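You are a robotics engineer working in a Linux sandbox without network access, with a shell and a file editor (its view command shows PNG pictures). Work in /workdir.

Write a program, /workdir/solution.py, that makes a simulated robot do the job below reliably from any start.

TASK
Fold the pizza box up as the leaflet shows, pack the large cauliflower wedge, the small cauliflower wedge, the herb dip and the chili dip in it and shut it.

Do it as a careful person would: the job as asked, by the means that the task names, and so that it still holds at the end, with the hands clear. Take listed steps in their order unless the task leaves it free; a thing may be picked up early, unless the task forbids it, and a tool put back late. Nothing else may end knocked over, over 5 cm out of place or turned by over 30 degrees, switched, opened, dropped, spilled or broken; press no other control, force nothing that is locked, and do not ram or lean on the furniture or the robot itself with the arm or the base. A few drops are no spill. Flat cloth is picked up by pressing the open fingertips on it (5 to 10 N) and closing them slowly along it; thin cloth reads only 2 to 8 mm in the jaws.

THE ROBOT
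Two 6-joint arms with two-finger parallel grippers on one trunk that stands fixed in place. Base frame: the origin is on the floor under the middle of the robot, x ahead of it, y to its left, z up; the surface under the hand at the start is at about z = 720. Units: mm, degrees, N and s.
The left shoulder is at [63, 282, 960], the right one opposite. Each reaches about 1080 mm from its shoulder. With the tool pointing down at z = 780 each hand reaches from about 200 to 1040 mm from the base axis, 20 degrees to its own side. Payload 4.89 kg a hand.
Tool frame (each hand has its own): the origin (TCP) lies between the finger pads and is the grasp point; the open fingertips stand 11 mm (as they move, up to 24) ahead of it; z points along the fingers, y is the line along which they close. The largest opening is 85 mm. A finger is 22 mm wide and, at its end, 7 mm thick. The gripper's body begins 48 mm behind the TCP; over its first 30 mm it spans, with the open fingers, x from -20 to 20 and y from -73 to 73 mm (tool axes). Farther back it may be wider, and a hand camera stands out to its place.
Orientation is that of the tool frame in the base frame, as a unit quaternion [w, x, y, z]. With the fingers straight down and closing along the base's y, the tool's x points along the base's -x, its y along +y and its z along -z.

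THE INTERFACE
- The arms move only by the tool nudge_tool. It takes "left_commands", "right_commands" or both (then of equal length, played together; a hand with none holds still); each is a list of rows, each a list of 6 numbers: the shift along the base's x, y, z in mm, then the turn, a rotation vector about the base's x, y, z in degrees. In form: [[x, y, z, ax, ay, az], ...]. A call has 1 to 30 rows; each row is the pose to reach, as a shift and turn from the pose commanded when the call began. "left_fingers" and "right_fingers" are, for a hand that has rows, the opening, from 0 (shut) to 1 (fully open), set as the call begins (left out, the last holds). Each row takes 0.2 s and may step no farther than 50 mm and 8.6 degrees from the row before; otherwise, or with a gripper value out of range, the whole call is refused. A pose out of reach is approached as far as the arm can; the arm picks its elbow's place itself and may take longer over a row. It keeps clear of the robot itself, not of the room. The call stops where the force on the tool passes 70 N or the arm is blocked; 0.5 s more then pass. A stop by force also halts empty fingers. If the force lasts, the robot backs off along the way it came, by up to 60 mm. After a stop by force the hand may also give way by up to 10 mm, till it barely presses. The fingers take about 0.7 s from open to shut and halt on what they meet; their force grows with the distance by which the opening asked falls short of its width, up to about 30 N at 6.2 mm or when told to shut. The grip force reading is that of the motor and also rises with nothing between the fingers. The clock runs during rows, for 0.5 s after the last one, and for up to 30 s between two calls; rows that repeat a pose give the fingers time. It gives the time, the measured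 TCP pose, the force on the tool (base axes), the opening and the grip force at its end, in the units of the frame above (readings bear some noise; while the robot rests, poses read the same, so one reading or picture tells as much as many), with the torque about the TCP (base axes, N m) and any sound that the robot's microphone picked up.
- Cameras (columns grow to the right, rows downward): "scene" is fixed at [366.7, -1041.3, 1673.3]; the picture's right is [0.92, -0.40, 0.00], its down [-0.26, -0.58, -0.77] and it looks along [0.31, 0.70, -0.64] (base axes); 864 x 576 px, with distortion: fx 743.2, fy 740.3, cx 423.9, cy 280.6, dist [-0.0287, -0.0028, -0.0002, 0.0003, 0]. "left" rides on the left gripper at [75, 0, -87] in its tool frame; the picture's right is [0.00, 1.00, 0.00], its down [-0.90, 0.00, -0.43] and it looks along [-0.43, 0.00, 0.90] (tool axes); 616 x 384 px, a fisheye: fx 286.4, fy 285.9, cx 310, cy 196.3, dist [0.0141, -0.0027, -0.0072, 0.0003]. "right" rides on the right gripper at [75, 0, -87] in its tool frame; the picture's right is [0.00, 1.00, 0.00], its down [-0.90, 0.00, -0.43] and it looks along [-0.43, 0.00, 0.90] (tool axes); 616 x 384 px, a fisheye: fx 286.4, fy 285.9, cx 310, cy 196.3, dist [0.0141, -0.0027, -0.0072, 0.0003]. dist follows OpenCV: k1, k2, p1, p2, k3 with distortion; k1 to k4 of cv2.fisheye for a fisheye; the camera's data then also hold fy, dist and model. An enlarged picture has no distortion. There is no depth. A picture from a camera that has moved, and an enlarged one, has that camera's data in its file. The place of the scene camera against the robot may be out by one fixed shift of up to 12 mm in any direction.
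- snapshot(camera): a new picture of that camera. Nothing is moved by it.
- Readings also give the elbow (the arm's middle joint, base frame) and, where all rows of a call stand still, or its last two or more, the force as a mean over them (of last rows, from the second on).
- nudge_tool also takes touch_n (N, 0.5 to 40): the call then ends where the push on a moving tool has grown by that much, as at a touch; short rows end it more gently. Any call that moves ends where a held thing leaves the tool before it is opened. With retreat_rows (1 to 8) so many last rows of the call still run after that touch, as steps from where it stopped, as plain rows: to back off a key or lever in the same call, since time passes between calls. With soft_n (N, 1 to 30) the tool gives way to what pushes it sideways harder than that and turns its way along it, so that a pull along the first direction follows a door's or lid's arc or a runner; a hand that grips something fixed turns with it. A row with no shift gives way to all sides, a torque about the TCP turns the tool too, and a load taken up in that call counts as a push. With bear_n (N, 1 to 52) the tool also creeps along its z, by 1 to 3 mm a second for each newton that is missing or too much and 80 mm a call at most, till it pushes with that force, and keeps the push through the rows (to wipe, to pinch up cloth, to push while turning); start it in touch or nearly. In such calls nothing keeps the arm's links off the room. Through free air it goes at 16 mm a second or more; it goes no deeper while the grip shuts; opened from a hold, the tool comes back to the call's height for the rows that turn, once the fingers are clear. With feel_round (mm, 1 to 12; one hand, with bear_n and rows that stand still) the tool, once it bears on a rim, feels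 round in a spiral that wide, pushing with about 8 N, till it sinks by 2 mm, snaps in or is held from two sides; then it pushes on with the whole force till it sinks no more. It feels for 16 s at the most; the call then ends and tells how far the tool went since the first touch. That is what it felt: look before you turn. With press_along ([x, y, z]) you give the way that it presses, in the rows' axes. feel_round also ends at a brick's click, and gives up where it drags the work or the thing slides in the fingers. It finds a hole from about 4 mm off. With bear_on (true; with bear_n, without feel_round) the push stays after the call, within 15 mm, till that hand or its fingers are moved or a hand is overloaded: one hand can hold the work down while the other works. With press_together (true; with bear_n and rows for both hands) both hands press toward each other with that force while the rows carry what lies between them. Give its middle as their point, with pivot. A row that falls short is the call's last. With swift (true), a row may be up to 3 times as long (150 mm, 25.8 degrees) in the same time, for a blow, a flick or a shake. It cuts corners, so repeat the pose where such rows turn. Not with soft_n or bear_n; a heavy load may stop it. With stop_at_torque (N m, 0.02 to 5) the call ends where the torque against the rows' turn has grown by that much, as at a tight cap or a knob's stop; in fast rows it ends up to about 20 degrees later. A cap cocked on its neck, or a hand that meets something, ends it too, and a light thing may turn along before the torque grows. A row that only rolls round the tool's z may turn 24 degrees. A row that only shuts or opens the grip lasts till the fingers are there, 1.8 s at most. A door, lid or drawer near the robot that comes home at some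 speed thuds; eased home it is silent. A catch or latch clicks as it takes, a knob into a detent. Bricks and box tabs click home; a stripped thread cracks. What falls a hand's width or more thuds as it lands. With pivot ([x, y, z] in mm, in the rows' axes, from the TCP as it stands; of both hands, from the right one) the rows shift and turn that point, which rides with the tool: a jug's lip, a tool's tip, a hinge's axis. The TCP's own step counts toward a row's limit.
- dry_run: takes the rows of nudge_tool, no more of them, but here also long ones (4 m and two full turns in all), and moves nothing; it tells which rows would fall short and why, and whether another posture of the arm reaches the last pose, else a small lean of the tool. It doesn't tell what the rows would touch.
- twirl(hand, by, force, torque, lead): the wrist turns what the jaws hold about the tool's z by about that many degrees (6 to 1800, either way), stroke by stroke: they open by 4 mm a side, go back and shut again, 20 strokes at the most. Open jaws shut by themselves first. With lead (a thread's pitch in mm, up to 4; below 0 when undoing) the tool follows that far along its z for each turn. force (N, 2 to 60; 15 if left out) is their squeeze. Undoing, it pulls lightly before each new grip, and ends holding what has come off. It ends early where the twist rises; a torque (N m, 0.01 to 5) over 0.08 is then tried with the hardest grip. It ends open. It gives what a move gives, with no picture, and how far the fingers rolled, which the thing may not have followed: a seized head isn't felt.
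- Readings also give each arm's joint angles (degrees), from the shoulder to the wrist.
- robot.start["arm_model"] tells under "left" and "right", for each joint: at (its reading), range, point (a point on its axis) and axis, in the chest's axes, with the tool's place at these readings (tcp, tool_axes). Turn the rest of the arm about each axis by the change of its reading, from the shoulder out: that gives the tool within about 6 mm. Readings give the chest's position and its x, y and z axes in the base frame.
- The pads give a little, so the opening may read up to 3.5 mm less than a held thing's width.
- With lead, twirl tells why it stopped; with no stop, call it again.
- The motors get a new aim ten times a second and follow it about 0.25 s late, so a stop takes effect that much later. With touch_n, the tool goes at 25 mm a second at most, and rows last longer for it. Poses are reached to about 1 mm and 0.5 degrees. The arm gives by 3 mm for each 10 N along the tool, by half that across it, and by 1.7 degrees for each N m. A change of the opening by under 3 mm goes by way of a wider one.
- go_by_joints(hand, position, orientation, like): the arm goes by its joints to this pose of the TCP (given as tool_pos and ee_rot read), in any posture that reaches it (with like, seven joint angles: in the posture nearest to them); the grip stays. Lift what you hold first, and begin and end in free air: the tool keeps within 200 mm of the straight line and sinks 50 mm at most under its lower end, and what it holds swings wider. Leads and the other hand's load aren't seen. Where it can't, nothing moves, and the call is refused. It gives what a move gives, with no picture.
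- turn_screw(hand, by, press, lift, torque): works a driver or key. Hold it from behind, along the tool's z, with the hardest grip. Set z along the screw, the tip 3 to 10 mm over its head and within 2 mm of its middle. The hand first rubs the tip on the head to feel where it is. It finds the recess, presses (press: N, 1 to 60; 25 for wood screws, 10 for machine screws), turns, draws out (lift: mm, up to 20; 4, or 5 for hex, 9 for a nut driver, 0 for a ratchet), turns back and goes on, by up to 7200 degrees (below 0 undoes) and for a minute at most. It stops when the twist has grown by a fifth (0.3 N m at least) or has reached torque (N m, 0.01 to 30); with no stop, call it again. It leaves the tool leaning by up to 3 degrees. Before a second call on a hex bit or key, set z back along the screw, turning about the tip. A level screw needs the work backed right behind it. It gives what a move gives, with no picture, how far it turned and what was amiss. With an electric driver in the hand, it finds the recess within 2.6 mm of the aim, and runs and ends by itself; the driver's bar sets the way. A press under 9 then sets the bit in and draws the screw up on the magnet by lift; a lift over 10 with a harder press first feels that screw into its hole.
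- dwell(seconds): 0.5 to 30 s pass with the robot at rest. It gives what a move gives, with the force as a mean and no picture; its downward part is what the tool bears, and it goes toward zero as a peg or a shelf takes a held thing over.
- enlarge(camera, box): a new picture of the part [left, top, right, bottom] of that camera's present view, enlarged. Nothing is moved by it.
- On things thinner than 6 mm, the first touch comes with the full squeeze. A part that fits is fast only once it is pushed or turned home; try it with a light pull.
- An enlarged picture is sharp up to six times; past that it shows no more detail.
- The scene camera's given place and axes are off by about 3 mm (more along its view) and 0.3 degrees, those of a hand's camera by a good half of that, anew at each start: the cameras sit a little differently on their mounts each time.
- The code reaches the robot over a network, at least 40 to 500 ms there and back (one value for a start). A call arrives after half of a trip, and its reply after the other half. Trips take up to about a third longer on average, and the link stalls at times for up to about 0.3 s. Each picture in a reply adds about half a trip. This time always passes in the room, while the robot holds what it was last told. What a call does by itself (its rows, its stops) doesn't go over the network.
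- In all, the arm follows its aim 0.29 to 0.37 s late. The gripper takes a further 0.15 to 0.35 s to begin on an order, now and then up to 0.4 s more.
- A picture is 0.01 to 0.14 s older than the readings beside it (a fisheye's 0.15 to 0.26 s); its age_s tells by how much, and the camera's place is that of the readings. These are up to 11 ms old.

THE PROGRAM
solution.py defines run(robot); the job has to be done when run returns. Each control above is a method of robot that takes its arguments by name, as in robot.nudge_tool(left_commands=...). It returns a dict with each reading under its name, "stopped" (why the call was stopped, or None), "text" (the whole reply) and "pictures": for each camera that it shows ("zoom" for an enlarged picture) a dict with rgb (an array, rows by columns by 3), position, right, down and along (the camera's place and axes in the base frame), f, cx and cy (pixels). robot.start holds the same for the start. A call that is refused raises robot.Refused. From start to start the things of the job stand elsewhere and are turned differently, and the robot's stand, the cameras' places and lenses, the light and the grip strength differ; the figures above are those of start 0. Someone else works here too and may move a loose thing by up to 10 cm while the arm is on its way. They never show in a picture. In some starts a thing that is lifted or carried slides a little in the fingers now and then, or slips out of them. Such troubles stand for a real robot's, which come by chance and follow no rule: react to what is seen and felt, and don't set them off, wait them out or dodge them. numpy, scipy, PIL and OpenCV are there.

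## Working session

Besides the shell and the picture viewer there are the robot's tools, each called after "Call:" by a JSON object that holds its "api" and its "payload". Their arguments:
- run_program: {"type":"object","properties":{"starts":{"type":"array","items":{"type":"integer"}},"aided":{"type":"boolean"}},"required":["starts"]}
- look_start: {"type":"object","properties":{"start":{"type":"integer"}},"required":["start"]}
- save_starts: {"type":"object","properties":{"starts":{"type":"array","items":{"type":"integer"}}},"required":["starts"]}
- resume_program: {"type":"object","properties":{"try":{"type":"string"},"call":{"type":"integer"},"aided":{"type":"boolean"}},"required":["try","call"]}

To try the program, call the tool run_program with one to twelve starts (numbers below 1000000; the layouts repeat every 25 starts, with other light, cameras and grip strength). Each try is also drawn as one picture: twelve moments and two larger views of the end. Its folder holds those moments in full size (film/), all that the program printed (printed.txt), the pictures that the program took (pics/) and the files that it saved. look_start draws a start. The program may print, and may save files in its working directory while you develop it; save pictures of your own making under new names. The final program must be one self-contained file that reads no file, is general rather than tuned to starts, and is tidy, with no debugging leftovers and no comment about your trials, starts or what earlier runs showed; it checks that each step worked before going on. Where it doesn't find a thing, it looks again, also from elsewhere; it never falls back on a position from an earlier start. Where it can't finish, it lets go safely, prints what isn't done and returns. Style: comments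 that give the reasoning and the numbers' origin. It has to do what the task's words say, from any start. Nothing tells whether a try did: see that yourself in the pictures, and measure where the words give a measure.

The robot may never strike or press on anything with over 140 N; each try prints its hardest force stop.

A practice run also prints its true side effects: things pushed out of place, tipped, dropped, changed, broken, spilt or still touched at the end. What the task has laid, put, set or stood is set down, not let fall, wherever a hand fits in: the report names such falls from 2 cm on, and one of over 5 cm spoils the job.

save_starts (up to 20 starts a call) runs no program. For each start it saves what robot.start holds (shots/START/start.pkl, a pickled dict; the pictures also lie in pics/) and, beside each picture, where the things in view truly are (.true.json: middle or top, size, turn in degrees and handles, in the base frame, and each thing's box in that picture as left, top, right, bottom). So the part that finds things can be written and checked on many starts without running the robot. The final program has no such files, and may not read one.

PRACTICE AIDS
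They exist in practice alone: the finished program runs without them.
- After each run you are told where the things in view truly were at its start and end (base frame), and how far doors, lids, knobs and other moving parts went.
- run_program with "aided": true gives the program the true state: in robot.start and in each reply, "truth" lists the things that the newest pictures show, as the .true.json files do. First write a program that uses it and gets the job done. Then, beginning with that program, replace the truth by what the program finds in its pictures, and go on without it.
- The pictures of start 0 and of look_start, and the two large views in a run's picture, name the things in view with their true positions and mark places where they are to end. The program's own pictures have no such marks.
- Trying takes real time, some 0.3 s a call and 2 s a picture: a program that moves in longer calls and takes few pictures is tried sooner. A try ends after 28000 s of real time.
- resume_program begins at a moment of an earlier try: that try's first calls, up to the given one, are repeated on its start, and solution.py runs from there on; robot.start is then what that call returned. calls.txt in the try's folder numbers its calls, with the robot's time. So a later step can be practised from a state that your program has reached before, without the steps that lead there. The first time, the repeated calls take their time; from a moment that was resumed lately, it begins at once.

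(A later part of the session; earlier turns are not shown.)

```bash
cd /workdir && cat dev/lib.py && cat dev/steps.py
```

```text
import numpy as np
import cv2
from scipy.spatial.transform import Rotation as Rot

DOWN = np.diag([-1.0, 1.0, -1.0])
def rv(v): return Rot.from_rotvec(np.radians(np.asarray(v, float))).as_matrix()
def rvec(R): return np.degrees(Rot.from_matrix(R).as_rotvec())
def quat(q): return Rot.from_quat([q[1], q[2], q[3], q[0]]).as_matrix()
def A(*x): return np.array(x, float)
np.set_printoptions(precision=1, suppress=True, linewidth=200)

class Rig:
    def __init__(s, robot):
        s.robot = robot; s.r = robot.start; s.cmd = {}; s.open = {}
        for h in ('left', 'right'):
            s.sync(h); s.open[h] = s.r[h+'_finger_gap']/85
        s.o = A(0,0,720); s.B = np.eye(3); s.n = 0; s.carry = False
    def pose(s, h): return np.array(s.r[h+'_tool_pos']), quat(s.r[h+'_ee_rot'])
    def force(s, h): return s.B.T @ np.array(s.r[h+'_contact_force'])
    def sync(s, h): s.cmd[h] = s.pose(h)
    def frame(s, x, y, yaw): s.o = A(x, y, 720); s.B = rv([0,0,yaw])
    def P(s, p, yaw=0, lean=(0,0), at=(0,0,0)):
        """box-frame point p of tool point at; lean = direction (u,v) the body leans to, in degrees"""
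        R = s.B @ rv([-lean[1], lean[0], 0]) @ rv([0,0,yaw]) @ DOWN
        return s.o + s.B @ A(*p) - R @ A(*at), R
    def loc(s, h, at=(0,0,0)):
        p, R = s.pose(h); return s.B.T @ (p + R @ A(*at) - s.o)
    def go(s, left=None, right=None, lf=None, rf=None, step=45, turn=8, hold=0, **kw):
        paths = {h: p for h, p in (('left', left), ('right', right)) if p is not None}
        paths = {h: [s.cmd[h]] + (p if isinstance(p, list) else [p]) for h, p in paths.items()}
        m = max(len(p) for p in paths.values())
        for p in paths.values(): p += [p[-1]] * (m - len(p))
        rows = {h: [] for h in paths}
        for i in range(1, m):
            n = 1
            for p in paths.values():
                n = max(n, int(np.ceil(np.linalg.norm(p[i][0]-p[i-1][0])/step - 1e-6)), int(np.ceil(np.linalg.norm(rvec(p[i][1] @ p[i-1][1].T))/turn - 1e-6)))
            for h, p in paths.items():
                w = rvec(p[i][1] @ p[i-1][1].T)
                for k in range(1, n+1):
                    rows[h].append((p[i-1][0] + (p[i][0]-p[i-1][0])*k/n, rv(w*k/n) @ p[i-1][1]))
        for h in rows: rows[h] += [rows[h][-1]] * hold
        N = len(next(iter(rows.values()))); a = 0; tries = 0
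        while a < N:
            args = dict(kw)
            for h, f in (('left', lf), ('right', rf)):
                if h not in rows: continue
                p0, R0 = s.cmd[h]
                args[h+'_commands'] = [[float(x) for x in (*(p-p0), *rvec(R @ R0.T))] for p, R in rows[h][a:a+30]]
                if f is not None and a == 0: args[h+'_fingers'] = float(f); s.open[h] = f
            s.r = s.robot.nudge_tool(**args); s.n += 1
            if s.r.get('heard'): print('   SOUND', s.r['heard'])
            for h in rows:
                if s.r['stopped'] or 'bear_n' in kw or 'soft_n' in kw: s.sync(h)
                else: s.cmd[h] = rows[h][a:a+30][-1]
            if s.r['stopped']:
                if 'left the tool' in s.r['stopped'] and not s.carry and tries < 3:
                    tries += 1
                    k = min(range(a, min(N, a+30)), key=lambda i: sum(np.linalg.norm(rows[h][i][0]-s.cmd[h][0]) + 3*np.linalg.norm(rvec(rows[h][i][1]@s.cmd[h][1].T)) for h in rows))
                    a = k; continue
                if 'touch_n' not in kw: print('STOP', s.r['stopped'])
                return False
            a += 30
        return True
    def shift(s, h, d):
        p, R = s.cmd[h]; return p + s.B @ A(*d), R
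    def truth(s, cams=('scene',)):
        T = {}
        for c in cams:
            r = s.robot.snapshot(camera=c); s.n += 1
            for t in r['truth']: T[t['name'].replace('pizza box ', '')] = t
        s.T = T
        return T
    def refr(s, T=None):
        b = (T or s.T)['pizza box']; s.frame(b['centre'][0], b['centre'][1], b['yaw'] - 180)
    def show(s, tag, cams=('scene',)):
        T = s.truth(cams); b = T.get('pizza box', {})
        prev=getattr(s,'prev',{}); s.prev={**prev,**{n:t['now'] for n,t in T.items() if 'now' in t}}
        ab = lambda n: ''.join(w[0] for w in n.split()).upper() + ('d' if n == 'lid' else '')
        print(f"#{s.n} t={s.r['t']:.0f} {tag}: box {b.get('centre')} {b.get('yaw')} tilt {b.get('tilt')} |", ' '.join(f"{ab(n)}={t['now']:.1f}" for n, t in sorted(T.items()) if 'now' in t and 'door' not in n and abs(t['now']-prev.get(n,0)) > 0.6))
    def st(s, h, at=(0,0,0), tag=''):
        p, R = s.pose(h)
        print(f"   {tag} {h} at {s.loc(h, at)} err {s.B.T@(p-s.cmd[h][0])} {np.linalg.norm(rvec(R@s.cmd[h][1].T)):.1f}deg F {s.force(h)} gap {s.r[h+'_finger_gap']}", (s.r['stopped'] or '')[:16], s.r.get('heard') or '')
def begin(robot):
    g = Rig(robot)
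    g.T = {t['name'].replace('pizza box ', ''): t for t in robot.start['truth']} if 'truth' in robot.start else {}
    if 'pizza box' not in g.T: g.truth()
    g.refr(); return g
def hold(g, h, p, yaw, lean, n=30, f=1):
    key = 'lf' if h == 'left' else 'rf'
    tip = (0,0,11 if f == 1 else 23.5)
    g.go(**{h: g.P((p[0],p[1],14), yaw, lean, at=tip), key: f}, hold=1)
    g.go(**{h: g.shift(h,(0,0,-20))}, touch_n=3, step=3)
    g.go(**{h: g.cmd[h]}, bear_n=n, bear_on=True, hold=6, press_along=[0,0,-1])
def turn(g, pose, pt, axis, deg, follow=1.0, at=(0,0,0)):
    """pose after its point `at` is swung about a box-frame line; the tool turns by the share follow"""
    c = g.o + g.B @ A(*pt); a = g.B @ A(*axis)
    q = pose[0] + pose[1] @ A(*at)
    R = rv(a*deg*follow) @ pose[1]
    return c + rv(a*deg) @ (q - c) - R @ A(*at), R
EDGE={(728,-59):528,(736,-64):585,(724,-69):545,(728,-89):585,(739,-22):595,(741,-101):595,(736,-89):592,(800,-81):632,(807,50):632,(789,-66):597,(738,-92):597,(819,-53):587}
YAW={'left':-90,'right':90}
def sin(d): return np.sin(np.radians(d))
def cos(d): return np.cos(np.radians(d))
def tiplen(gap): return 23.9-57*(1-np.sqrt(1-(gap/114-0.113)**2))
def pad(g,yaw,gap,d,out=0):
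    """tool point: tip of the finger lying toward box direction d, on its inner face (+out)"""
    y=(rv([0,0,yaw])@DOWN)[:,1]
    return A(0,np.sign(y@A(*d))*(gap/2+out),tiplen(gap))
def mv(g,h,path,gap=None,**kw):
    if gap is not None: kw['lf' if h=='left' else 'rf']=gap/85
    return g.go(**{h:path},**kw)
def up(g,h,z=110):
    p=g.B.T@(g.cmd[h][0]-g.o)
    if p[2]<z: mv(g,h,g.shift(h,(0,0,z-p[2])))
def over(g,h,pose,gap=None,z=110,**kw):
    """up, across and down to pose"""
    top=lambda q:(A(q[0][0],q[0][1],max(q[0][2],720+z)),q[1])
    mv(g,h,[top(g.cmd[h])]) if g.cmd[h][0][2]<719+z else None
    zs=[(pose[0]+A(0,0,d),pose[1]) for d in (36,20,9,3) if pose[0][2]+d<top(pose)[0][2]]
    mv(g,h,[top(pose),top(pose)]+zs+[pose],gap,hold=1,**kw)
def press(g,h,p,lean,n,gap=55,yaw=None):
    over(g,h,g.P((p[0],p[1],14),YAW[h] if yaw is None else yaw,lean,at=(0,0,tiplen(gap))),gap)
    mv(g,h,g.shift(h,(0,0,-20)),touch_n=3,step=3)
    bear(g,h,n)
def bear(g,h,n): mv(g,h,g.cmd[h],bear_n=n,bear_on=True,hold=5,press_along=[0,0,-1])
def drag(g,h,x,y,yaw,n=12):
    o=A(x,y,720); B=rv([0,0,yaw]); D=B@g.B.T
    bear(g,h,n); p,R=g.cmd[h]
    mv(g,h,(o+D@(p-g.o),D@R),bear_n=n,bear_on=True,press_along=[0,0,-1],step=12,turn=3)
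    g.frame(x,y,yaw)
def look(g,tag=''):
    g.show(tag,('scene','left','right')); g.refr()
def edge_push(g,h,d,n):
    """touch the table, then push along d till the force is n"""
    d=A(*d)
    mv(g,h,g.shift(h,(0,0,-18)),touch_n=2,step=3)
    mv(g,h,g.shift(h,7*d+A(0,0,-1)))
    for i in range(12):
        mv(g,h,g.shift(h,1.5*d),hold=2)
        if -g.force(h)@d>n: return True
def side(g,s,v=-55): flap(g,'right',(s*101.5,v),(s,0),54.8,90,149,overhang=s<0,r=43)
def ear(g,s,e,h,last=148,r=38,z=12):
    def C(t,off=1.5):
        d=A(-s*sin(t),e*cos(t)); n=A(s*cos(t),e*sin(t))
        p=A(s*(101.5+z*0.05),e*103.3)+r*d+off*n
        return g.P((*p,z),YAW[h]+s*e*(t-90),(7.5-1.5*cos(t))*n,at=(-11,0,23.5))
    over(g,h,C(0,30),0)
    ok=mv(g,h,[C(t) for t in np.linspace(0,last,11)],touch_n=10); g.st(h)
    if ok: g.robot.dwell(seconds=6)
    g.show('e')
    mv(g,h,[C(t) for t in np.linspace(last,88,4)[1:]])
    N=lambda u,z:g.P((s*u,e*70,z),YAW[h],at=pad(g,YAW[h],0,(-s,0,0),7))
    mv(g,h,[g.shift(h,(0,0,70)),N(130,80),N(130,43),N(104,43),N(104,43),N(122,45),N(124,85)],step=30)
def slide(g,x,y,yaw,depth=7):
    pts={'left':((0,45),(0,20)),'right':((0,-250),(0,-10))}
    at=(0,0,tiplen(55))
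    ps={h:g.P((*p,14),YAW[h],l,at=at) for h,(p,l) in pts.items()}
    top=lambda q:(q[0]+A(0,0,40),q[1])
    g.go(**{h:[top(p),p] for h,p in ps.items()},lf=55/85,rf=55/85,hold=1)
    for h in ps: mv(g,h,g.shift(h,(0,0,-20)),touch_n=3,step=3)
    g.go(**{h:g.shift(h,(0,0,-depth)) for h in ps},hold=2); g.st('left'); g.st('right')
    o=A(x,y,720); B=rv([0,0,yaw]); D=B@g.B.T
    g.go(**{h:(o+D@(g.cmd[h][0]-g.o),D@g.cmd[h][1]) for h in ps},step=12,turn=3,hold=2); g.st('left'); g.st('right')
    g.frame(x,y,yaw)
    g.go(**{h:g.shift(h,(0,0,40)) for h in ps})
def park(g,h):
    e=1 if h=='left' else -1
    mv(g,h,g.shift(h,(0,0,15))); mv(g,h,g.shift(h,(0,0,15)))
    over(g,h,g.P((0,e*190,130),YAW[h],(0,e*15)))

def flap(g,h,H,d,R,yaw,last,n=12,overhang=False,r=None,raised=False,hold=6):
    d=A(*d); at=pad(g,yaw,85,(*d,0)); r=r or R-13
    P=lambda a,z,lean=3:g.P((*(A(*H)+a*d),z),yaw,lean*d,at=at)
    if overhang:
        over(g,h,P(R+8,-12,15),85)
        path=[P(R*cos(t)-3-3.6*(1-t/90),R*sin(t)-12,15*min(1,(90-t)/40)) for t in range(0,65,8)]
    elif raised:
        over(g,h,P(R+7,8),85)
        path=[P(R*cos(t)-3,max(6,R*sin(t)-12)) for t in range(24,65,8)]
    else:
        over(g,h,P(R+7,10),85)
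        edge_push(g,h,(*-d,0),n); g.st(h,at)
        a0=(g.B.T@(g.cmd[h][0]+g.cmd[h][1]@at-g.o))[:2]@d-A(*H)@d-R
        mv(g,h,[P(R*cos(t)+a0-0.75*t/8,R*sin(t)-1) for t in range(8,41,8)],hold=6); g.st(h,at); g.show('lift')
        mv(g,h,[P(R+4,R*sin(40)),P(R+7,15),P(R+6,2)],step=20); g.show('gap')
        path=[P(R*cos(t)-3,max(2,R*sin(t)-12)) for t in range(16,65,8)]
    F=lambda t:P(r*cos(t)+1.5*sin(t),1.5+r*sin(t)-1.5*cos(t))
    mv(g,h,path+[F(t) for t in np.linspace(min(80,last),last,6)],turn=8.5,hold=1); g.st(h,at)
    aim=last
    for k in range(3):
        q=g.loc(h,at); a,z=(q[:2]-A(*H))@d,q[2]-1.5
        now=np.degrees(np.arctan2(z,a)+np.arcsin(1.5/np.hypot(a,z)))+0
        if now>last-1.5 or np.linalg.norm(g.force(h))>25: break
        aim+=1.4*(last-now); mv(g,h,F(aim),hold=1); g.st(h,at,f'{now:.0f}')
    g.robot.dwell(seconds=hold); g.show('held')
    rest=0.6*last
    mv(g,h,[F(t) for t in np.linspace(last,rest+5,3)[1:]]+[P(R*cos(rest)+18,r*sin(rest)+4),P(R*cos(rest)+22,90)],step=25); g.show('free')
def front_lift(g,n=6):
    h='left'; at=pad(g,0,85,(0,1,0)); R=55
    P=lambda v,z,lean=3:g.P((0,v,z),0,(0,lean),at=at)
    over(g,h,P(228.5,10),85)
    edge_push(g,h,(0,-1,0),n); g.st(h,at)
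    a0=(g.B.T@(g.cmd[h][0]+g.cmd[h][1]@at-g.o))[1]-221.5
    mv(g,h,[P(166.5+R*cos(t)+a0-0.75*t/8,R*sin(t)-1) for t in range(8,41,8)],hold=6); g.st(h,at); g.show('lift')
    mv(g,h,[P(226,35),P(232,20,35),P(228,6,35),P(213,6,35)],step=20); g.st(h,at); g.show('gap')
    mv(g,h,[P(106.5+r*cos(t),1.5+r*sin(t),35) for t,r in ((8,106),(16,105.5),(24,105),(35,104),(50,102),(65,100),(80,98),(95,96))],step=15); g.st(h,at); g.show('wall')
    mv(g,h,[P(130,92,35),P(175,82,35),P(235,75,40),P(265,75,40)],step=25); g.show('free')
def jaws(g,O,gap,lean,u=68):
    m=A(*O)+gap/2*A(-cos(lean),sin(lean))
    return g.P((u,*m),0,(0,lean),at=(0,0,tiplen(gap)))
def front_roll(g):
    h='left'
    I=lambda t,lean:jaws(g,A(106.5+95*cos(t),1.5+95*sin(t))+54*A(cos(lean),-sin(lean)),54,lean)
    J=lambda v,z,lean:jaws(g,A(v,z)+54*A(cos(lean),-sin(lean)),54,lean)
    mv(g,h,[J(215,115,40),J(220,90,40),J(215,66,42),J(190,58,46)],54,step=25)
    mv(g,h,[I(45,50),I(55,53),I(70,59),I(85,62),I(97,62),jaws(g,(109.5,41),54,60)],step=12); g.st(h); g.show('90')
    mv(g,h,[jaws(g,(109.5,z),54,lean) for z,lean in ((40,41),(36,25),(24,15))],turn=4,step=8); g.st(h); g.show('15')
    for z,gap,lean in ((22,42,11),(16,31,5),(13,20,0),(13,12,0)):
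        mv(g,h,jaws(g,(108.7,z),gap,lean),turn=5,step=8)
        mv(g,h,g.cmd[h],gap,hold=3); g.st(h); g.show(gap)
    mv(g,h,jaws(g,(108,13),9.4,0),7,hold=5); g.st(h); g.show('shut')
def front_lock(g):
    h='right'; at=(0,0,23.5)
    mv(g,h,g.shift(h,(0,0,15)))
    P=lambda u,v,z:g.P((u,v,z),0,(-15,-10),at=at)
    mv(g,h,[g.P((-30,-40,80),90,(0,-25),at=at),P(-70,0,90),P(-60,101.5,85),P(-60,101.5,70)],0)
    mv(g,h,g.shift(h,(0,0,-15)),touch_n=4,step=3); g.st(h,at)
    for n in (22,32,42,50):
        bear(g,h,n); g.st(h,at); g.show(n)
        if 'click' in (g.r.get('heard') or ''): break
    mv(g,'left',g.cmd['left'],30,hold=5); bear(g,h,36); g.show('open')
    g.r=g.robot.dwell(seconds=4); g.show('held')
    mv(g,h,g.shift(h,(0,0,30))); up(g,'left')
def chain(g,bw,lid,fl,d):
    e=bw+lid+fl
    p=A(106.5,1.5)+55*A(cos(bw),sin(bw))+203*A(cos(bw+lid),sin(bw+lid))+d*A(cos(e),sin(e))
    return g.P((0,-p[0],p[1]),0,(0,e-90),at=(0,0,23.5))
def pinch_flap(g,fl,d):
    h='right'
    over(g,h,chain(g,0,0,fl,62),30); mv(g,h,chain(g,0,0,fl,d),step=12,hold=1)
    mv(g,h,g.cmd[h],0,hold=4); g.st(h); g.show('pinch')
def lid_up(g):
    h='right'
    flap(g,h,(0,-364.5),(0,-1),46.5,0,72,n=8,hold=2)
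    pinch_flap(g,45,27)
    way=[chain(g,b,l,f,27) for b,l,f in ((0,0,45),(3,6,42),(10,13,38),(20,17,34),(35,20,30),(50,20,28),(65,20,26),(76,20,25),(86,20,25))]
    mv(g,h,way[1:5]); g.st(h); g.show('mid')
    mv(g,h,way[5:],hold=3); g.st(h); g.show('up')
    mv(g,h,way[-2::-1],hold=2,step=35); g.st(h); g.show('flat')
def lid_parts(g):
    h='left'
    mv(g,h,g.shift(h,(0,0,30)),step=6); g.show('free')
    press(g,h,(0,-196),(0,25),40); look(g,'held')
    mv(g,'right',g.cmd['right'],30,hold=4); mv(g,'right',g.shift('right',(0,-35,35)),step=15); g.show('let go')
    for s in (-1,1): flap(g,'right',(s*97.5,-275),(s,0),47,90,158,overhang=s<0)
    flap(g,'right',(0,-364.5),(0,-1),46.5,0,106,raised=True)
    mv(g,h,g.shift(h,(0,0,45)),step=6)
```

```bash
cd /workdir && cat dev/e1.py dev/e2.py dev/mk.sh dev/cam.py dev/lay.py; tail -5 runs/042_start8/calls.txt; ls runs/042_start8 runs/042_start8/pics | head -60
```

```text
def run(robot):
    g = begin(robot)
    ed=EDGE[(int(g.o[0]),int(g.o[1]))]
    x,y=min(ed+115,max(ed+80,690)),np.clip(g.o[1]-30,-135,-45); print('target',x,y)
    for i in range(3):
        slide(g,x,y,0); look(g,'slide')
        if abs(g.o[0]-x)<6 and abs(g.o[1]-y)<12 and abs(g.B[1,0])<0.04: break
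    press(g,'left',(0,45),(0,25),40); look(g,'drag')
    side(g,-1)
    side(g,1); look(g,'far')
    ear(g,-1,-1,'right')
    ear(g,1,-1,'right'); look(g,'ear')
    park(g,'left'); press(g,'right',(0,-40),(0,-25),40); look(g)
    ear(g,-1,1,'left')
    ear(g,1,1,'left'); look(g,'ear')
    front_lift(g); look(g)
    front_roll(g); front_lock(g); look(g,'locked')
    park(g,'right')
    press(g,'left',(0,45),(0,25),40); look(g)
    lid_up(g); lid_parts(g); park(g,'left'); look(g,'end')
    print('.'*2400); print('done')
def run(robot):
    g = begin(robot); look(g); bear(g,'left',40)
    lid_up(g); lid_parts(g); park(g,'left'); look(g,'end')
    print('done')
#!/bin/sh
cd /workdir; cat dev/lib.py dev/steps.py dev/$1.py > solution.py
import numpy as np, cv2, json
def load(png):
    c=json.load(open(png[:-4]+'.json')); c['rgb']=cv2.imread(png)[:,:,::-1].copy(); return c
def project(c,P):
    P=np.asarray(P,float); d=P-np.array(c['position'])
    x=d@np.array(c['right']); y=d@np.array(c['down']); z=d@np.array(c['along'])
    f=c['f']; fy=c.get('fy',f); m=c.get('model'); k=c.get('dist')
    if m=='fisheye':
        r=np.hypot(x,y)+1e-9; th=np.arctan2(r,z); t2=th*th
        td=th*(1+t2*(k[0]+t2*(k[1]+t2*(k[2]+t2*k[3]))))
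        a=x/r*td; b=y/r*td
    else:
        a=x/z; b=y/z
        if k is not None:
            r2=a*a+b*b; s=1+r2*(k[0]+r2*(k[1]+r2*k[4]))
            a,b=a*s+2*k[2]*a*b+k[3]*(r2+2*a*a), b*s+k[2]*(r2+2*b*b)+2*k[3]*a*b
    return np.stack([c['cx']+f*a,c['cy']+fy*b],-1)
def ortho(c,o,yaw,ur,vr,z,s):
    # picture: columns along v, rows along u
    u=np.arange(ur[0],ur[1],1/s); v=np.arange(vr[0],vr[1],1/s)
    V,U=np.meshgrid(v,u); a=np.radians(yaw)
    P=np.stack([o[0]+U*np.cos(a)-V*np.sin(a),o[1]+U*np.sin(a)+V*np.cos(a),U*0+z],-1)
    p=project(c,P).astype(np.float32)
    return cv2.remap(c['rgb'],p[...,0],p[...,1],cv2.INTER_CUBIC)
import json,glob,numpy as np
E=[528,585,545,585,595,595,592,632,632,597,597,587]
def truth(k):
    T={}
    for f in glob.glob(f'/workdir/shots/{k}/pics/*.true.json'):
        for t in json.load(open(f))['things']: T[t['name']]=t
    return T
def corners(t):
    a=np.radians(t['yaw']); R=np.array([[np.cos(a),-np.sin(a)],[np.sin(a),np.cos(a)]]); s=np.array(t['size'][:2])/2
    return np.array([t['centre'][:2]+R@(s*[i,j]) for i in(-1,1) for j in(-1,1)])
if __name__=='__main__':
  for k in range(12):
    T=truth(k)
    b=T['pizza box']; yaw=(b['yaw'])%360-180
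    out=f"{k} edge {E[k]} box {b['centre'][:2]} yaw {yaw:.0f}"
    for n,t in T.items():
        if 'pan' in n or 'tray' in n:
            c=corners(t); i=c[:,1].argmin(); out+=f" | {n} {t['centre'][:2]} yaw {t['yaw']} lowest {c[i].round()} xmin {c[:,0].min():.0f}"
        elif not any(w in n for w in('pizza box','wedge','dip','door')):
            c=corners(t) if 'size' in t else None; out+=f" | {n} {t['centre']} {t.get('yaw')} xmin {c[:,0].min():.0f}" if c is not None else f' | {n}'
    out+=' | '+' '.join(f"{n[:2]}{[int(x) for x in T[n]['centre'][:2]]}{T[n]['yaw']:.0f}" for n in T if 'wedge' in n or 'dip' in n)
    print(out)
250 476.7 s nudge_tool
251 480.0 s nudge_tool
252 480.3 s snapshot
253 480.8 s snapshot
254 481.2 s snapshot
runs/042_start8:
calls.txt
film
film.png
pics
printed.txt
solution.py

runs/042_start8/pics:
207_scene.json
207_scene.png
208_left.json
208_left.png
209_right.json
209_right.png
219_scene.json
219_scene.png
221_scene.json
221_scene.png
224_scene.json
224_scene.png
226_scene.json
226_scene.png
231_scene.json
231_scene.png
233_scene.json
233_scene.png
235_scene.json
235_scene.png
237_scene.json
237_scene.png
240_scene.json
240_scene.png
245_scene.json
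245_scene.png
246_left.json
246_left.png
247_right.json
247_right.png
250_scene.json
250_scene.png
256_scene.json
256_scene.png
258_scene.json
258_scene.png
267_scene.json
267_scene.png
269_scene.json
269_scene.png
273_scene.json
273_scene.png
275_scene.json
275_scene.png
281_scene.json
281_scene.png
283_scene.json
283_scene.png
290_scene.json
290_scene.png
291_left.json
```

View /workdir/runs/042_start8/film.png

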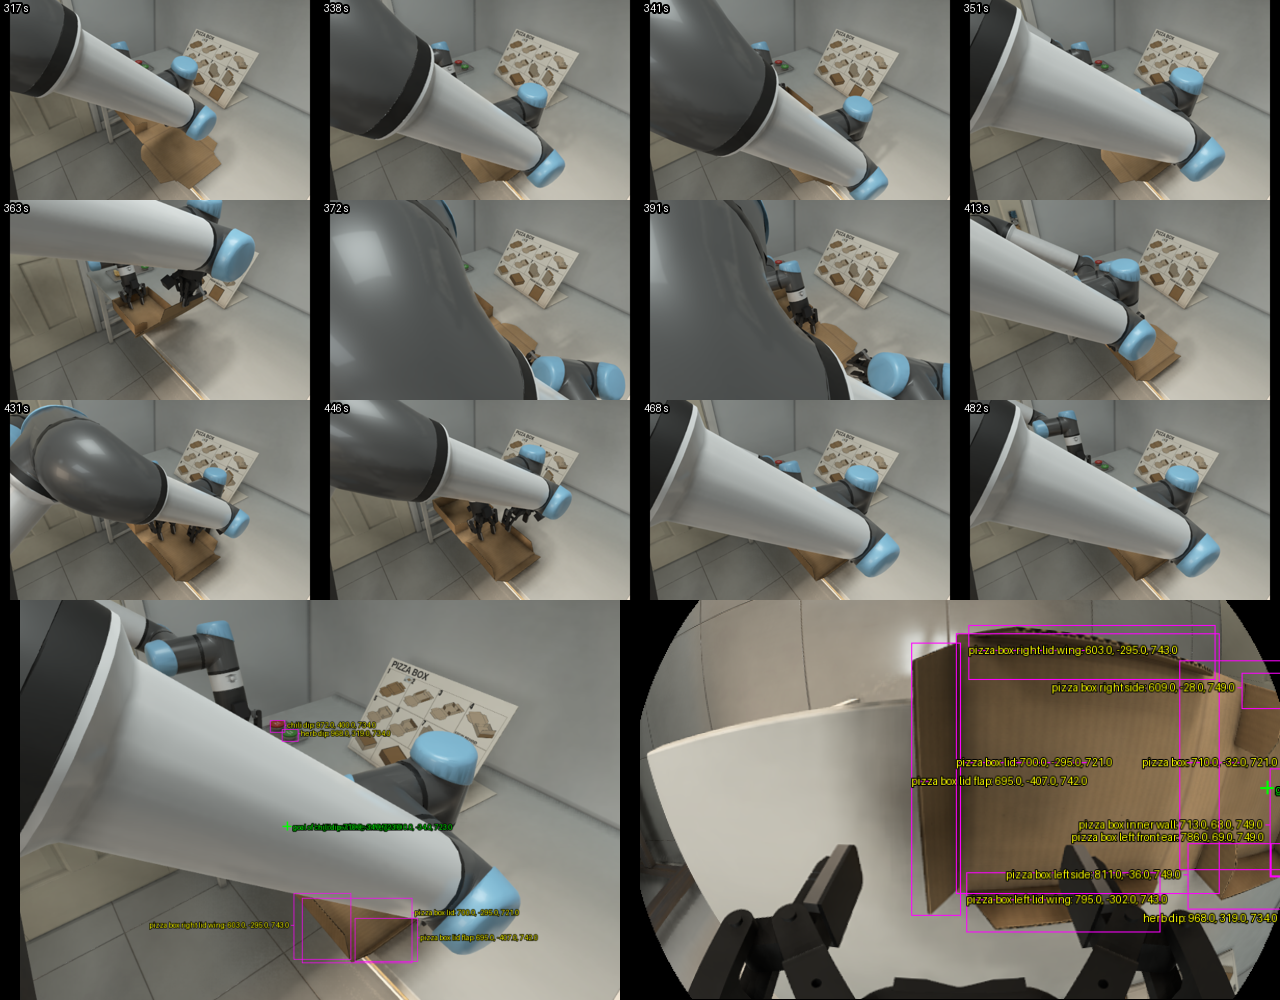

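```bash
cd /workdir && cat runs/042_start8/printed.txt | cut -c1-220; cat runs/042_start8/calls.txt | head -5; ls runs/042_start8/pics | tail -20; ls runs/*/pics | grep -i zoom | head; ls /workdir /workdir/start0/pics; cat shots/8/pics/000_scene.true.json | head -c 5000
```

```text
#3 t=319 : box [707.0, -32.0, 721.0] 178.0 tilt 0 | FW=89.5 IW=85.6 LBE=85.2 LS=89.9 RBE=87.5 RS=91.4 WT=93.7
    right at [   1.  -411.1   -0.2] err [ 0.5 -2.6  0.8] 0.1deg F [-0.8 -8.1  0.5] gap 85.7  
    right at [   0.6 -396.8   32.6] err [ 0.5 -2.8  3.3] 0.6deg F [  1.5 -10.8   6.8] gap 85.7  
#12 t=338 lift: box [707.0, -32.0, 721.0] 178.0 tilt 0 | LF=44.7
#14 t=341 gap: box [707.0, -32.0, 721.0] 178.0 tilt 0 | LF=20.2
    right at [   0.8 -376.7   33.4] err [ 0.6 -0.5  0.6] 0.4deg F [ 1.2 -3.4  1. ] gap 85.2  
#16 t=345 held: box [708.0, -32.0, 721.0] 178.0 tilt 0 | LF=74.9
#18 t=350 free: box [708.0, -32.0, 721.0] 178.0 tilt 0 | LF=41.2
    right at [   0.7 -399.4   37.9] err [0.7 0.8 0.7] 0.5deg F [ 2.  -0.5  0.3] gap 2.7  
#23 t=360 pinch: box [708.0, -32.0, 721.0] 178.0 tilt 0 | LF=43.9
    right at [  -1.1 -272.8  250.4] err [-1.1 -0.4  0.8] 0.4deg F [ 1.9  0.2 -1.4] gap 2.7  
#25 t=362 mid: box [708.0, -32.0, 721.0] 178.0 tilt 0 | BW=40.9 LBE=86.2 Ld=13.1 LF=30.6
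    right at [ -0.1 -22.5 290.1] err [-0.1 -1.3  0.5] 0.6deg F [ 4.6 -0.5  3.4] gap 3.2  
#27 t=366 up: box [708.0, -32.0, 721.0] 178.0 tilt 0 | BW=90.4 LBE=90.0 Ld=14.2 LF=26.7 RBE=90.0
    right at [   0.8 -400.2   37.6] err [ 0.8 -0.   0.4] 0.8deg F [-0.1 -1.6  0.7] gap 3.2  
#29 t=372 flat: box [708.0, -32.0, 721.0] 178.0 tilt 0 | BW=0.7 LBE=85.5 Ld=-0.7 LF=44.8 RBE=87.8
#32 t=376 free: box [707.0, -31.0, 721.0] 178.0 tilt 0 | 
#39 t=385 held: box [707.0, -32.0, 722.0] 178.0 tilt 0 | BW=-0.2 Ld=0.2
#42 t=391 let go: box [707.0, -32.0, 722.0] 178.0 tilt 0 | LF=41.3
    right at [ -65.2 -274.6   18.2] err [1.4 0.5 2.1] 0.7deg F [-0.9  0.6  5.2] gap 85.2  
   155 right at [ -64.4 -274.7   15.4] err [1.3 0.5 1.8] 0.6deg F [-0.5 -1.   4.2] gap 85.2  
#47 t=403 held: box [707.0, -32.0, 722.0] 179.0 tilt 0 | RLW=154.8
#49 t=412 free: box [707.0, -32.0, 722.0] 179.0 tilt 0 | RLW=91.9
    right at [ 145.8 -274.6    0.4] err [ 4.9 -1.1  0.9] 0.7deg F [14.  -1.6 -0.4] gap 85.4  
    right at [ 131.3 -276.7   32.3] err [ 5.2 -1.6  2.6] 0.7deg F [10.1 -0.8  3.2] gap 85.4  
#58 t=428 lift: box [709.0, -32.0, 722.0] 178.0 tilt 0 | LLW=43.8
#60 t=431 gap: box [709.0, -32.0, 722.0] 178.0 tilt 0 | LLW=19.6
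    right at [  67.2 -275.7   18.4] err [ 0.6 -0.6  2.4] 0.5deg F [ 0.9 -0.7  4.7] gap 85.4  
   153 right at [  66.3 -275.8   14.6] err [ 1.1 -0.8  2.1] 0.6deg F [1.4 0.  4.7] gap 85.5  
#63 t=436 held: box [709.0, -32.0, 722.0] 178.0 tilt 0 | LLW=158.8
#65 t=446 free: box [709.0, -32.0, 722.0] 178.0 tilt 0 | LLW=94.3
    right at [  -0.4 -358.7   33.8] err [-0.3 -2.  -0.4] 0.2deg F [-1.6 -3.9 -1.2] gap 85.4  
   103 right at [  -0.2 -356.4   33.3] err [-0.2 -2.1 -0.2] 0.2deg F [-0.9 -3.4 -1.1] gap 85.4  
#70 t=459 held: box [710.0, -32.0, 722.0] 178.0 tilt 0 | LF=106.6
#72 t=468 free: box [710.0, -32.0, 722.0] 178.0 tilt 0 | LF=61.9
#81 t=480 end: box [710.0, -32.0, 721.0] 178.0 tilt 0 | LFE=89.6
done
1 4.0 s nudge_tool
2 5.8 s nudge_tool
3 7.8 s nudge_tool
4 9.3 s nudge_tool
5 13.1 s nudge_tool
258_scene.json
258_scene.png
267_scene.json
267_scene.png
269_scene.json
269_scene.png
273_scene.json
273_scene.png
275_scene.json
275_scene.png
281_scene.json
281_scene.png
283_scene.json
283_scene.png
290_scene.json
290_scene.png
291_left.json
291_left.png
292_right.json
292_right.png
001_zoom.json
001_zoom.png
002_zoom.json
002_zoom.png
003_zoom.json
003_zoom.png
004_zoom.json
004_zoom.png
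005_zoom.json
005_zoom.png
/workdir:
dev
pics
runs
shots
solution.py
start0

/workdir/start0/pics:
000_left.json
000_left.png
000_right.json
000_right.png
000_scene.json
000_scene.png
{"time_s": 0.0, "things": [{"name": "pizza box", "centre": [807.0, 50.0, 721.0], "size": [203.0, 213.0, 3.0], "yaw": 164.0, "tilt": 0, "foot_top_z": [720.0, 723.0], "box": [333, 240, 475, 328]}, {"name": "large cauliflower wedge", "centre": [875.0, 363.0, 734.0], "size": [107.0, 54.0, 20.0], "yaw": 87.0, "tilt": 0, "foot_top_z": [724.0, 743.0], "box": [327, 188, 359, 213]}, {"name": "pizza box inside", "top": [807.0, 48.0, 723.0], "size": [176.0, 176.0], "yaw": 164.0}, {"name": "small cauliflower wedge", "centre": [787.0, 369.0, 734.0], "size": [84.0, 42.0, 20.0], "yaw": -93.0, "tilt": 0, "foot_top_z": [724.0, 743.0], "box": [298, 201, 322, 222]}, {"name": "herb dip", "centre": [968.0, 319.0, 734.0], "size": [52.0, 52.0, 21.0], "yaw": 87.0, "tilt": 0, "foot_top_z": [724.0, 745.0], "box": [377, 186, 400, 203]}, {"name": "chili dip", "centre": [972.0, 400.0, 734.0], "size": [52.0, 52.0, 21.0], "yaw": 87.0, "tilt": 0, "foot_top_z": [724.0, 745.0], "box": [366, 173, 381, 190]}, {"name": "pizza box right lid wing", "centre": [620.0, -174.0, 721.0], "handles": [[600.0, -182.0, 721.0]], "moves": "turns", "axis": [0.27, 0.96, 0.0], "pivot": [642.0, -177.0, 721.0], "now": 0.0, "shut_open": [90.0, 0.0], "box": [360, 352, 425, 445]}, {"name": "pizza box right back ear", "centre": [647.0, -42.0, 721.0], "handles": [[645.0, -65.0, 721.0]], "moves": "turns", "axis": [-0.96, 0.27, 0.0], "pivot": [654.0, -14.0, 721.0], "now": 0.0, "shut_open": [90.0, 0.0], "box": [334, 328, 374, 358]}, {"name": "pizza box right front ear", "centre": [720.0, 213.0, 721.0], "handles": [[730.0, 233.0, 721.0]], "moves": "turns",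 "axis": [0.96, -0.27, 0.0], "pivot": [711.0, 185.0, 721.0], "now": -0.0, "shut_open": [90.0, 0.0], "box": [302, 246, 332, 267]}, {"name": "door lever", "centre": [539.0, 722.0, 1021.0], "handles": [[508.0, 644.0, 1022.0]], "moves": "turns", "axis": [0.0, -1.0, 0.0], "pivot": [578.0, 702.0, 1020.0], "now": -0.0, "shut_open": [0.0, 40.0], "box": [73, 66, 111, 84]}, {"name": "pizza box lid", "centre": [735.0, -203.0, 721.0], "moves": "turns", "axis": [-0.96, 0.27, 0.0], "pivot": [763.0, -106.0, 721.0], "now": 0.0, "shut_open": [90.0, 0.0], "box": [378, 319, 553, 449]}, {"name": "pizza box back wall", "centre": [771.0, -79.0, 721.0], "moves": "turns", "axis": [-0.96, 0.27, 0.0], "pivot": [778.0, -53.0, 721.0], "now": -0.0, "shut_open": [90.0, 0.0], "box": [366, 299, 490, 351]}, {"name": "pizza box right side", "centre": [683.0, 85.0, 721.0], "moves": "turns", "axis": [0.27, 0.96, 0.0], "pivot": [710.0, 78.0, 721.0], "now": 0.0, "shut_open": [90.0, 0.0], "box": [306, 262, 365, 336]}, {"name": "pizza box lid flap", "centre": [701.0, -323.0, 721.0], "handles": [[697.0, -338.0, 721.0]], "moves": "turns", "axis": [-0.96, 0.27, 0.0], "pivot": [707.0, -301.0, 721.0], "now": 0.0, "shut_open": [90.0, 0.0], "box": [430, 406, 561, 473]}, {"name": "small sheet pan", "centre": [880.0, 364.0, 725.0], "size": [155.0, 290.0, 10.0], "yaw": 87.0, "tilt": 0, "foot_top_z": [720.0, 730.0], "box": [274, 173, 415, 236]}, {"name": "pizza box inner wall", "centre": [861.0, 238.0, 721.0], "handles": [[866.0, 256.0, 721.0]], "moves": "turns", "axis": [0.96, -0.27, 0.0], "pivot": [854.0, 212.0, 721.0], "now": -0.0, "shut_open": [90.0, 0.0], "box": [323, 214, 417, 244]}]}
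```

```bash
cd /workdir && ls runs/002_start4/pics pics | head -40; cat dev/mos.py dev/tab.py
```

```text
pics:
a.png
l1.png
l2.png
l3.png
m1.png

runs/002_start4/pics:
000_left.json
000_left.png
000_right.json
000_right.png
000_scene.json
000_scene.png
001_zoom.json
001_zoom.png
002_zoom.json
002_zoom.png
003_zoom.json
003_zoom.png
004_zoom.json
004_zoom.png
005_zoom.json
005_zoom.png
006_zoom.json
006_zoom.png
007_zoom.json
007_zoom.png
008_zoom.json
008_zoom.png
009_zoom.json
009_zoom.png
010_zoom.json
010_zoom.png
011_zoom.json
011_zoom.png
import sys; sys.path.insert(0,'dev')
from cam import *
import glob
fs=sorted(glob.glob('runs/003_start2/pics/*_zoom.png'))
s=2.5; ur=(-170,170); vr=(-430,240)
best=None
u=np.arange(ur[0],ur[1],1/s); v=np.arange(vr[0],vr[1],1/s); V,U=np.meshgrid(v,u)
out=np.zeros(U.shape+(3,),np.uint8); bs=np.full(U.shape,1e9)
a=np.radians(0.4)
P=np.stack([724.2+U*np.cos(a)-V*np.sin(a),-68.8+U*np.sin(a)+V*np.cos(a),U*0+723],-1)
for f in fs:
    c=load(f); p=project(c,P).astype(np.float32)
    im=cv2.remap(c['rgb'],p[...,0],p[...,1],cv2.INTER_CUBIC)
    ok=(p[...,0]>2)&(p[...,0]<613)&(p[...,1]>2)&(p[...,1]<500)
    d=np.linalg.norm(P-np.array(c['position']),axis=-1); d[~ok]=1e9
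    m=d<bs; out[m]=im[m]; bs[m]=d[m]
out=out[:,:,::-1].copy()
for x in range(-420,240,20):
    X=int((x-vr[0])*s); cv2.line(out,(X,0),(X,8),(0,0,255),1); cv2.putText(out,str(x),(X-14,20),0,0.35,(0,0,255),1)
for y in range(-160,170,20):
    Y=int((y-ur[0])*s); cv2.line(out,(0,Y),(8,Y),(0,0,255),1); cv2.putText(out,str(y),(10,Y+4),0,0.35,(0,0,255),1)
cv2.imwrite('pics/a.png',out)
import sys; sys.path.insert(0,'dev')
from cam import *
ims=[]
for i in range(12):
    c=load(f'shots/{i}/pics/000_scene.png')
    s=0.5
    im=ortho(c,(0,0),0,(450,1250),(-600,550),721,s)[:,:,::-1].copy()
    for x in range(500,1250,100): cv2.line(im,(0,int((x-450)*s)),(10,int((x-450)*s)),(0,0,255)); cv2.putText(im,str(x),(12,int((x-450)*s)+4),0,0.35,(0,0,255))
    for y in (-420,420): cv2.circle(im,(int((y+600)*s),int((60-450)*s)),int(900*s),(255,0,0),1)
    cv2.putText(im,str(i),(540,20),0,0.7,(0,0,255),2)
    ims.append(im)
cv2.imwrite('pics/a.png',np.vstack([np.hstack(ims[r*3:r*3+3]) for r in range(4)]))
```

View /workdir/runs/042_start8/pics/291_left.png

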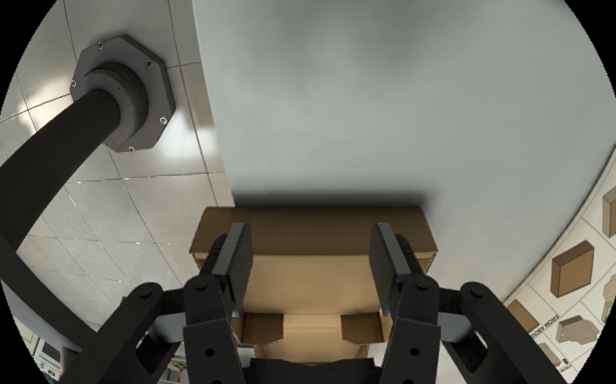

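View /workdir/runs/002_start4/pics/001_zoom.png

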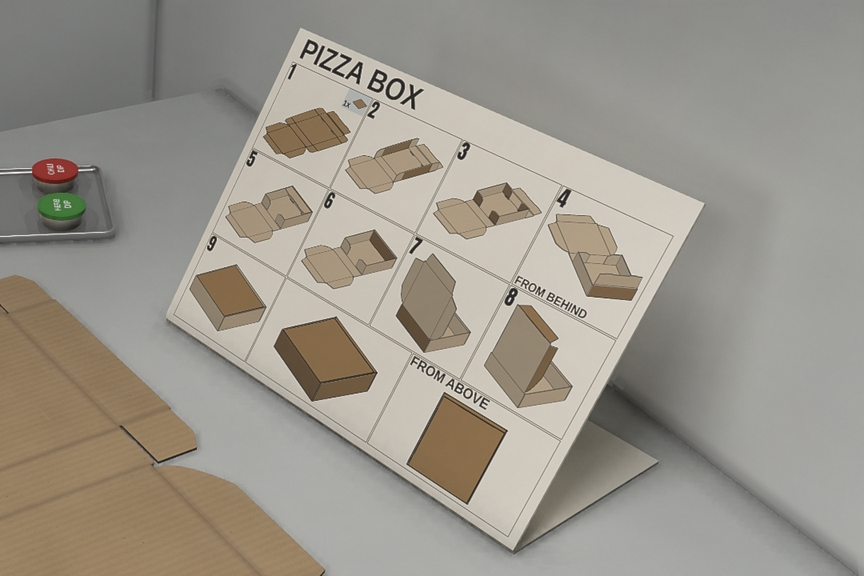

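```bash
cd /workdir && python3 dev/lay.py; python3 - <<'E'
import cv2,numpy as np
ims=[cv2.imread(f'shots/{k}/pics/000_left.png') for k in range(12)]
ims=[cv2.resize(i,None,fx=0.75,fy=0.75,interpolation=cv2.INTER_AREA) for i in ims]
cv2.imwrite('pics/a.png',np.vstack([np.hstack(ims[r*3:r*3+3]) for r in range(4)]))
E
```

```text
0 edge 528 box [728.0, -59.0] yaw -1 | la[940, 280]-74 sm[1025, 302]106 he[837, 293]-74 ch[859, 214]-74
1 edge 585 box [736.0, -64.0] yaw -5 | small sheet pan [770.0, 291.0] yaw -76.0 lowest [648. 181.] xmin 611 | la[775, 293]-76 sm[861, 312]104 he[673, 309]-76 ch[693, 229]-76
2 edge 545 box [724.0, -69.0] yaw 0 | la[861, 253]82 sm[774, 267]-98 he[949, 201]82 ch[961, 282]82
3 edge 585 box [728.0, -89.0] yaw -3 | la[822, 237]-94 sm[910, 229]86 he[730, 283]-94 ch[724, 201]-94
4 edge 595 box [739.0, -22.0] yaw 5 | la[879, 301]70 sm[797, 332]-110 he[955, 231]70 ch[983, 309]70
5 edge 595 box [741.0, -101.0] yaw 4 | small sheet pan [816.0, 223.0] yaw -95.0 lowest [954. 133.] xmin 665 | la[821, 223]-95 sm[909, 215]85 he[730, 271]-95 ch[723, 189]-95
6 edge 592 box [736.0, -89.0] yaw -7 | la[830, 229]-89 sm[918, 229]91 he[734, 267]-89 ch[736, 185]-89
7 edge 632 box [800.0, -81.0] yaw -16 | la[888, 281]-76 sm[974, 300]104 he[786, 297]-76 ch[805, 217]-76
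8 edge 632 box [807.0, 50.0] yaw -16 | small sheet pan [880.0, 364.0] yaw 87.0 lowest [1021.  279.] xmin 731 | la[875, 363]87 sm[787, 369]-93 he[968, 319]87 ch[972, 400]87
9 edge 597 box [789.0, -66.0] yaw 0 | small sheet pan [772.0, 267.0] yaw -93.0 lowest [913. 182.] xmin 623 | la[777, 268]-93 sm[864, 261]87 he[684, 312]-93 ch[680, 230]-93
10 edge 597 box [738.0, -92.0] yaw 10 | small sheet pan [825.0, 284.0] yaw -71.0 lowest [713. 164.] xmin 663 | la[829, 287]-71 sm[913, 313]109 he[726, 294]-71 ch[752, 216]-71
11 edge 587 box [819.0, -53.0] yaw -11 | small sheet pan [820.0, 291.0] yaw -96.0 lowest [956. 199.] xmin 668 | la[825, 292]-96 sm[912, 280]84 he[735, 342]-96 ch[726, 261]-96
```

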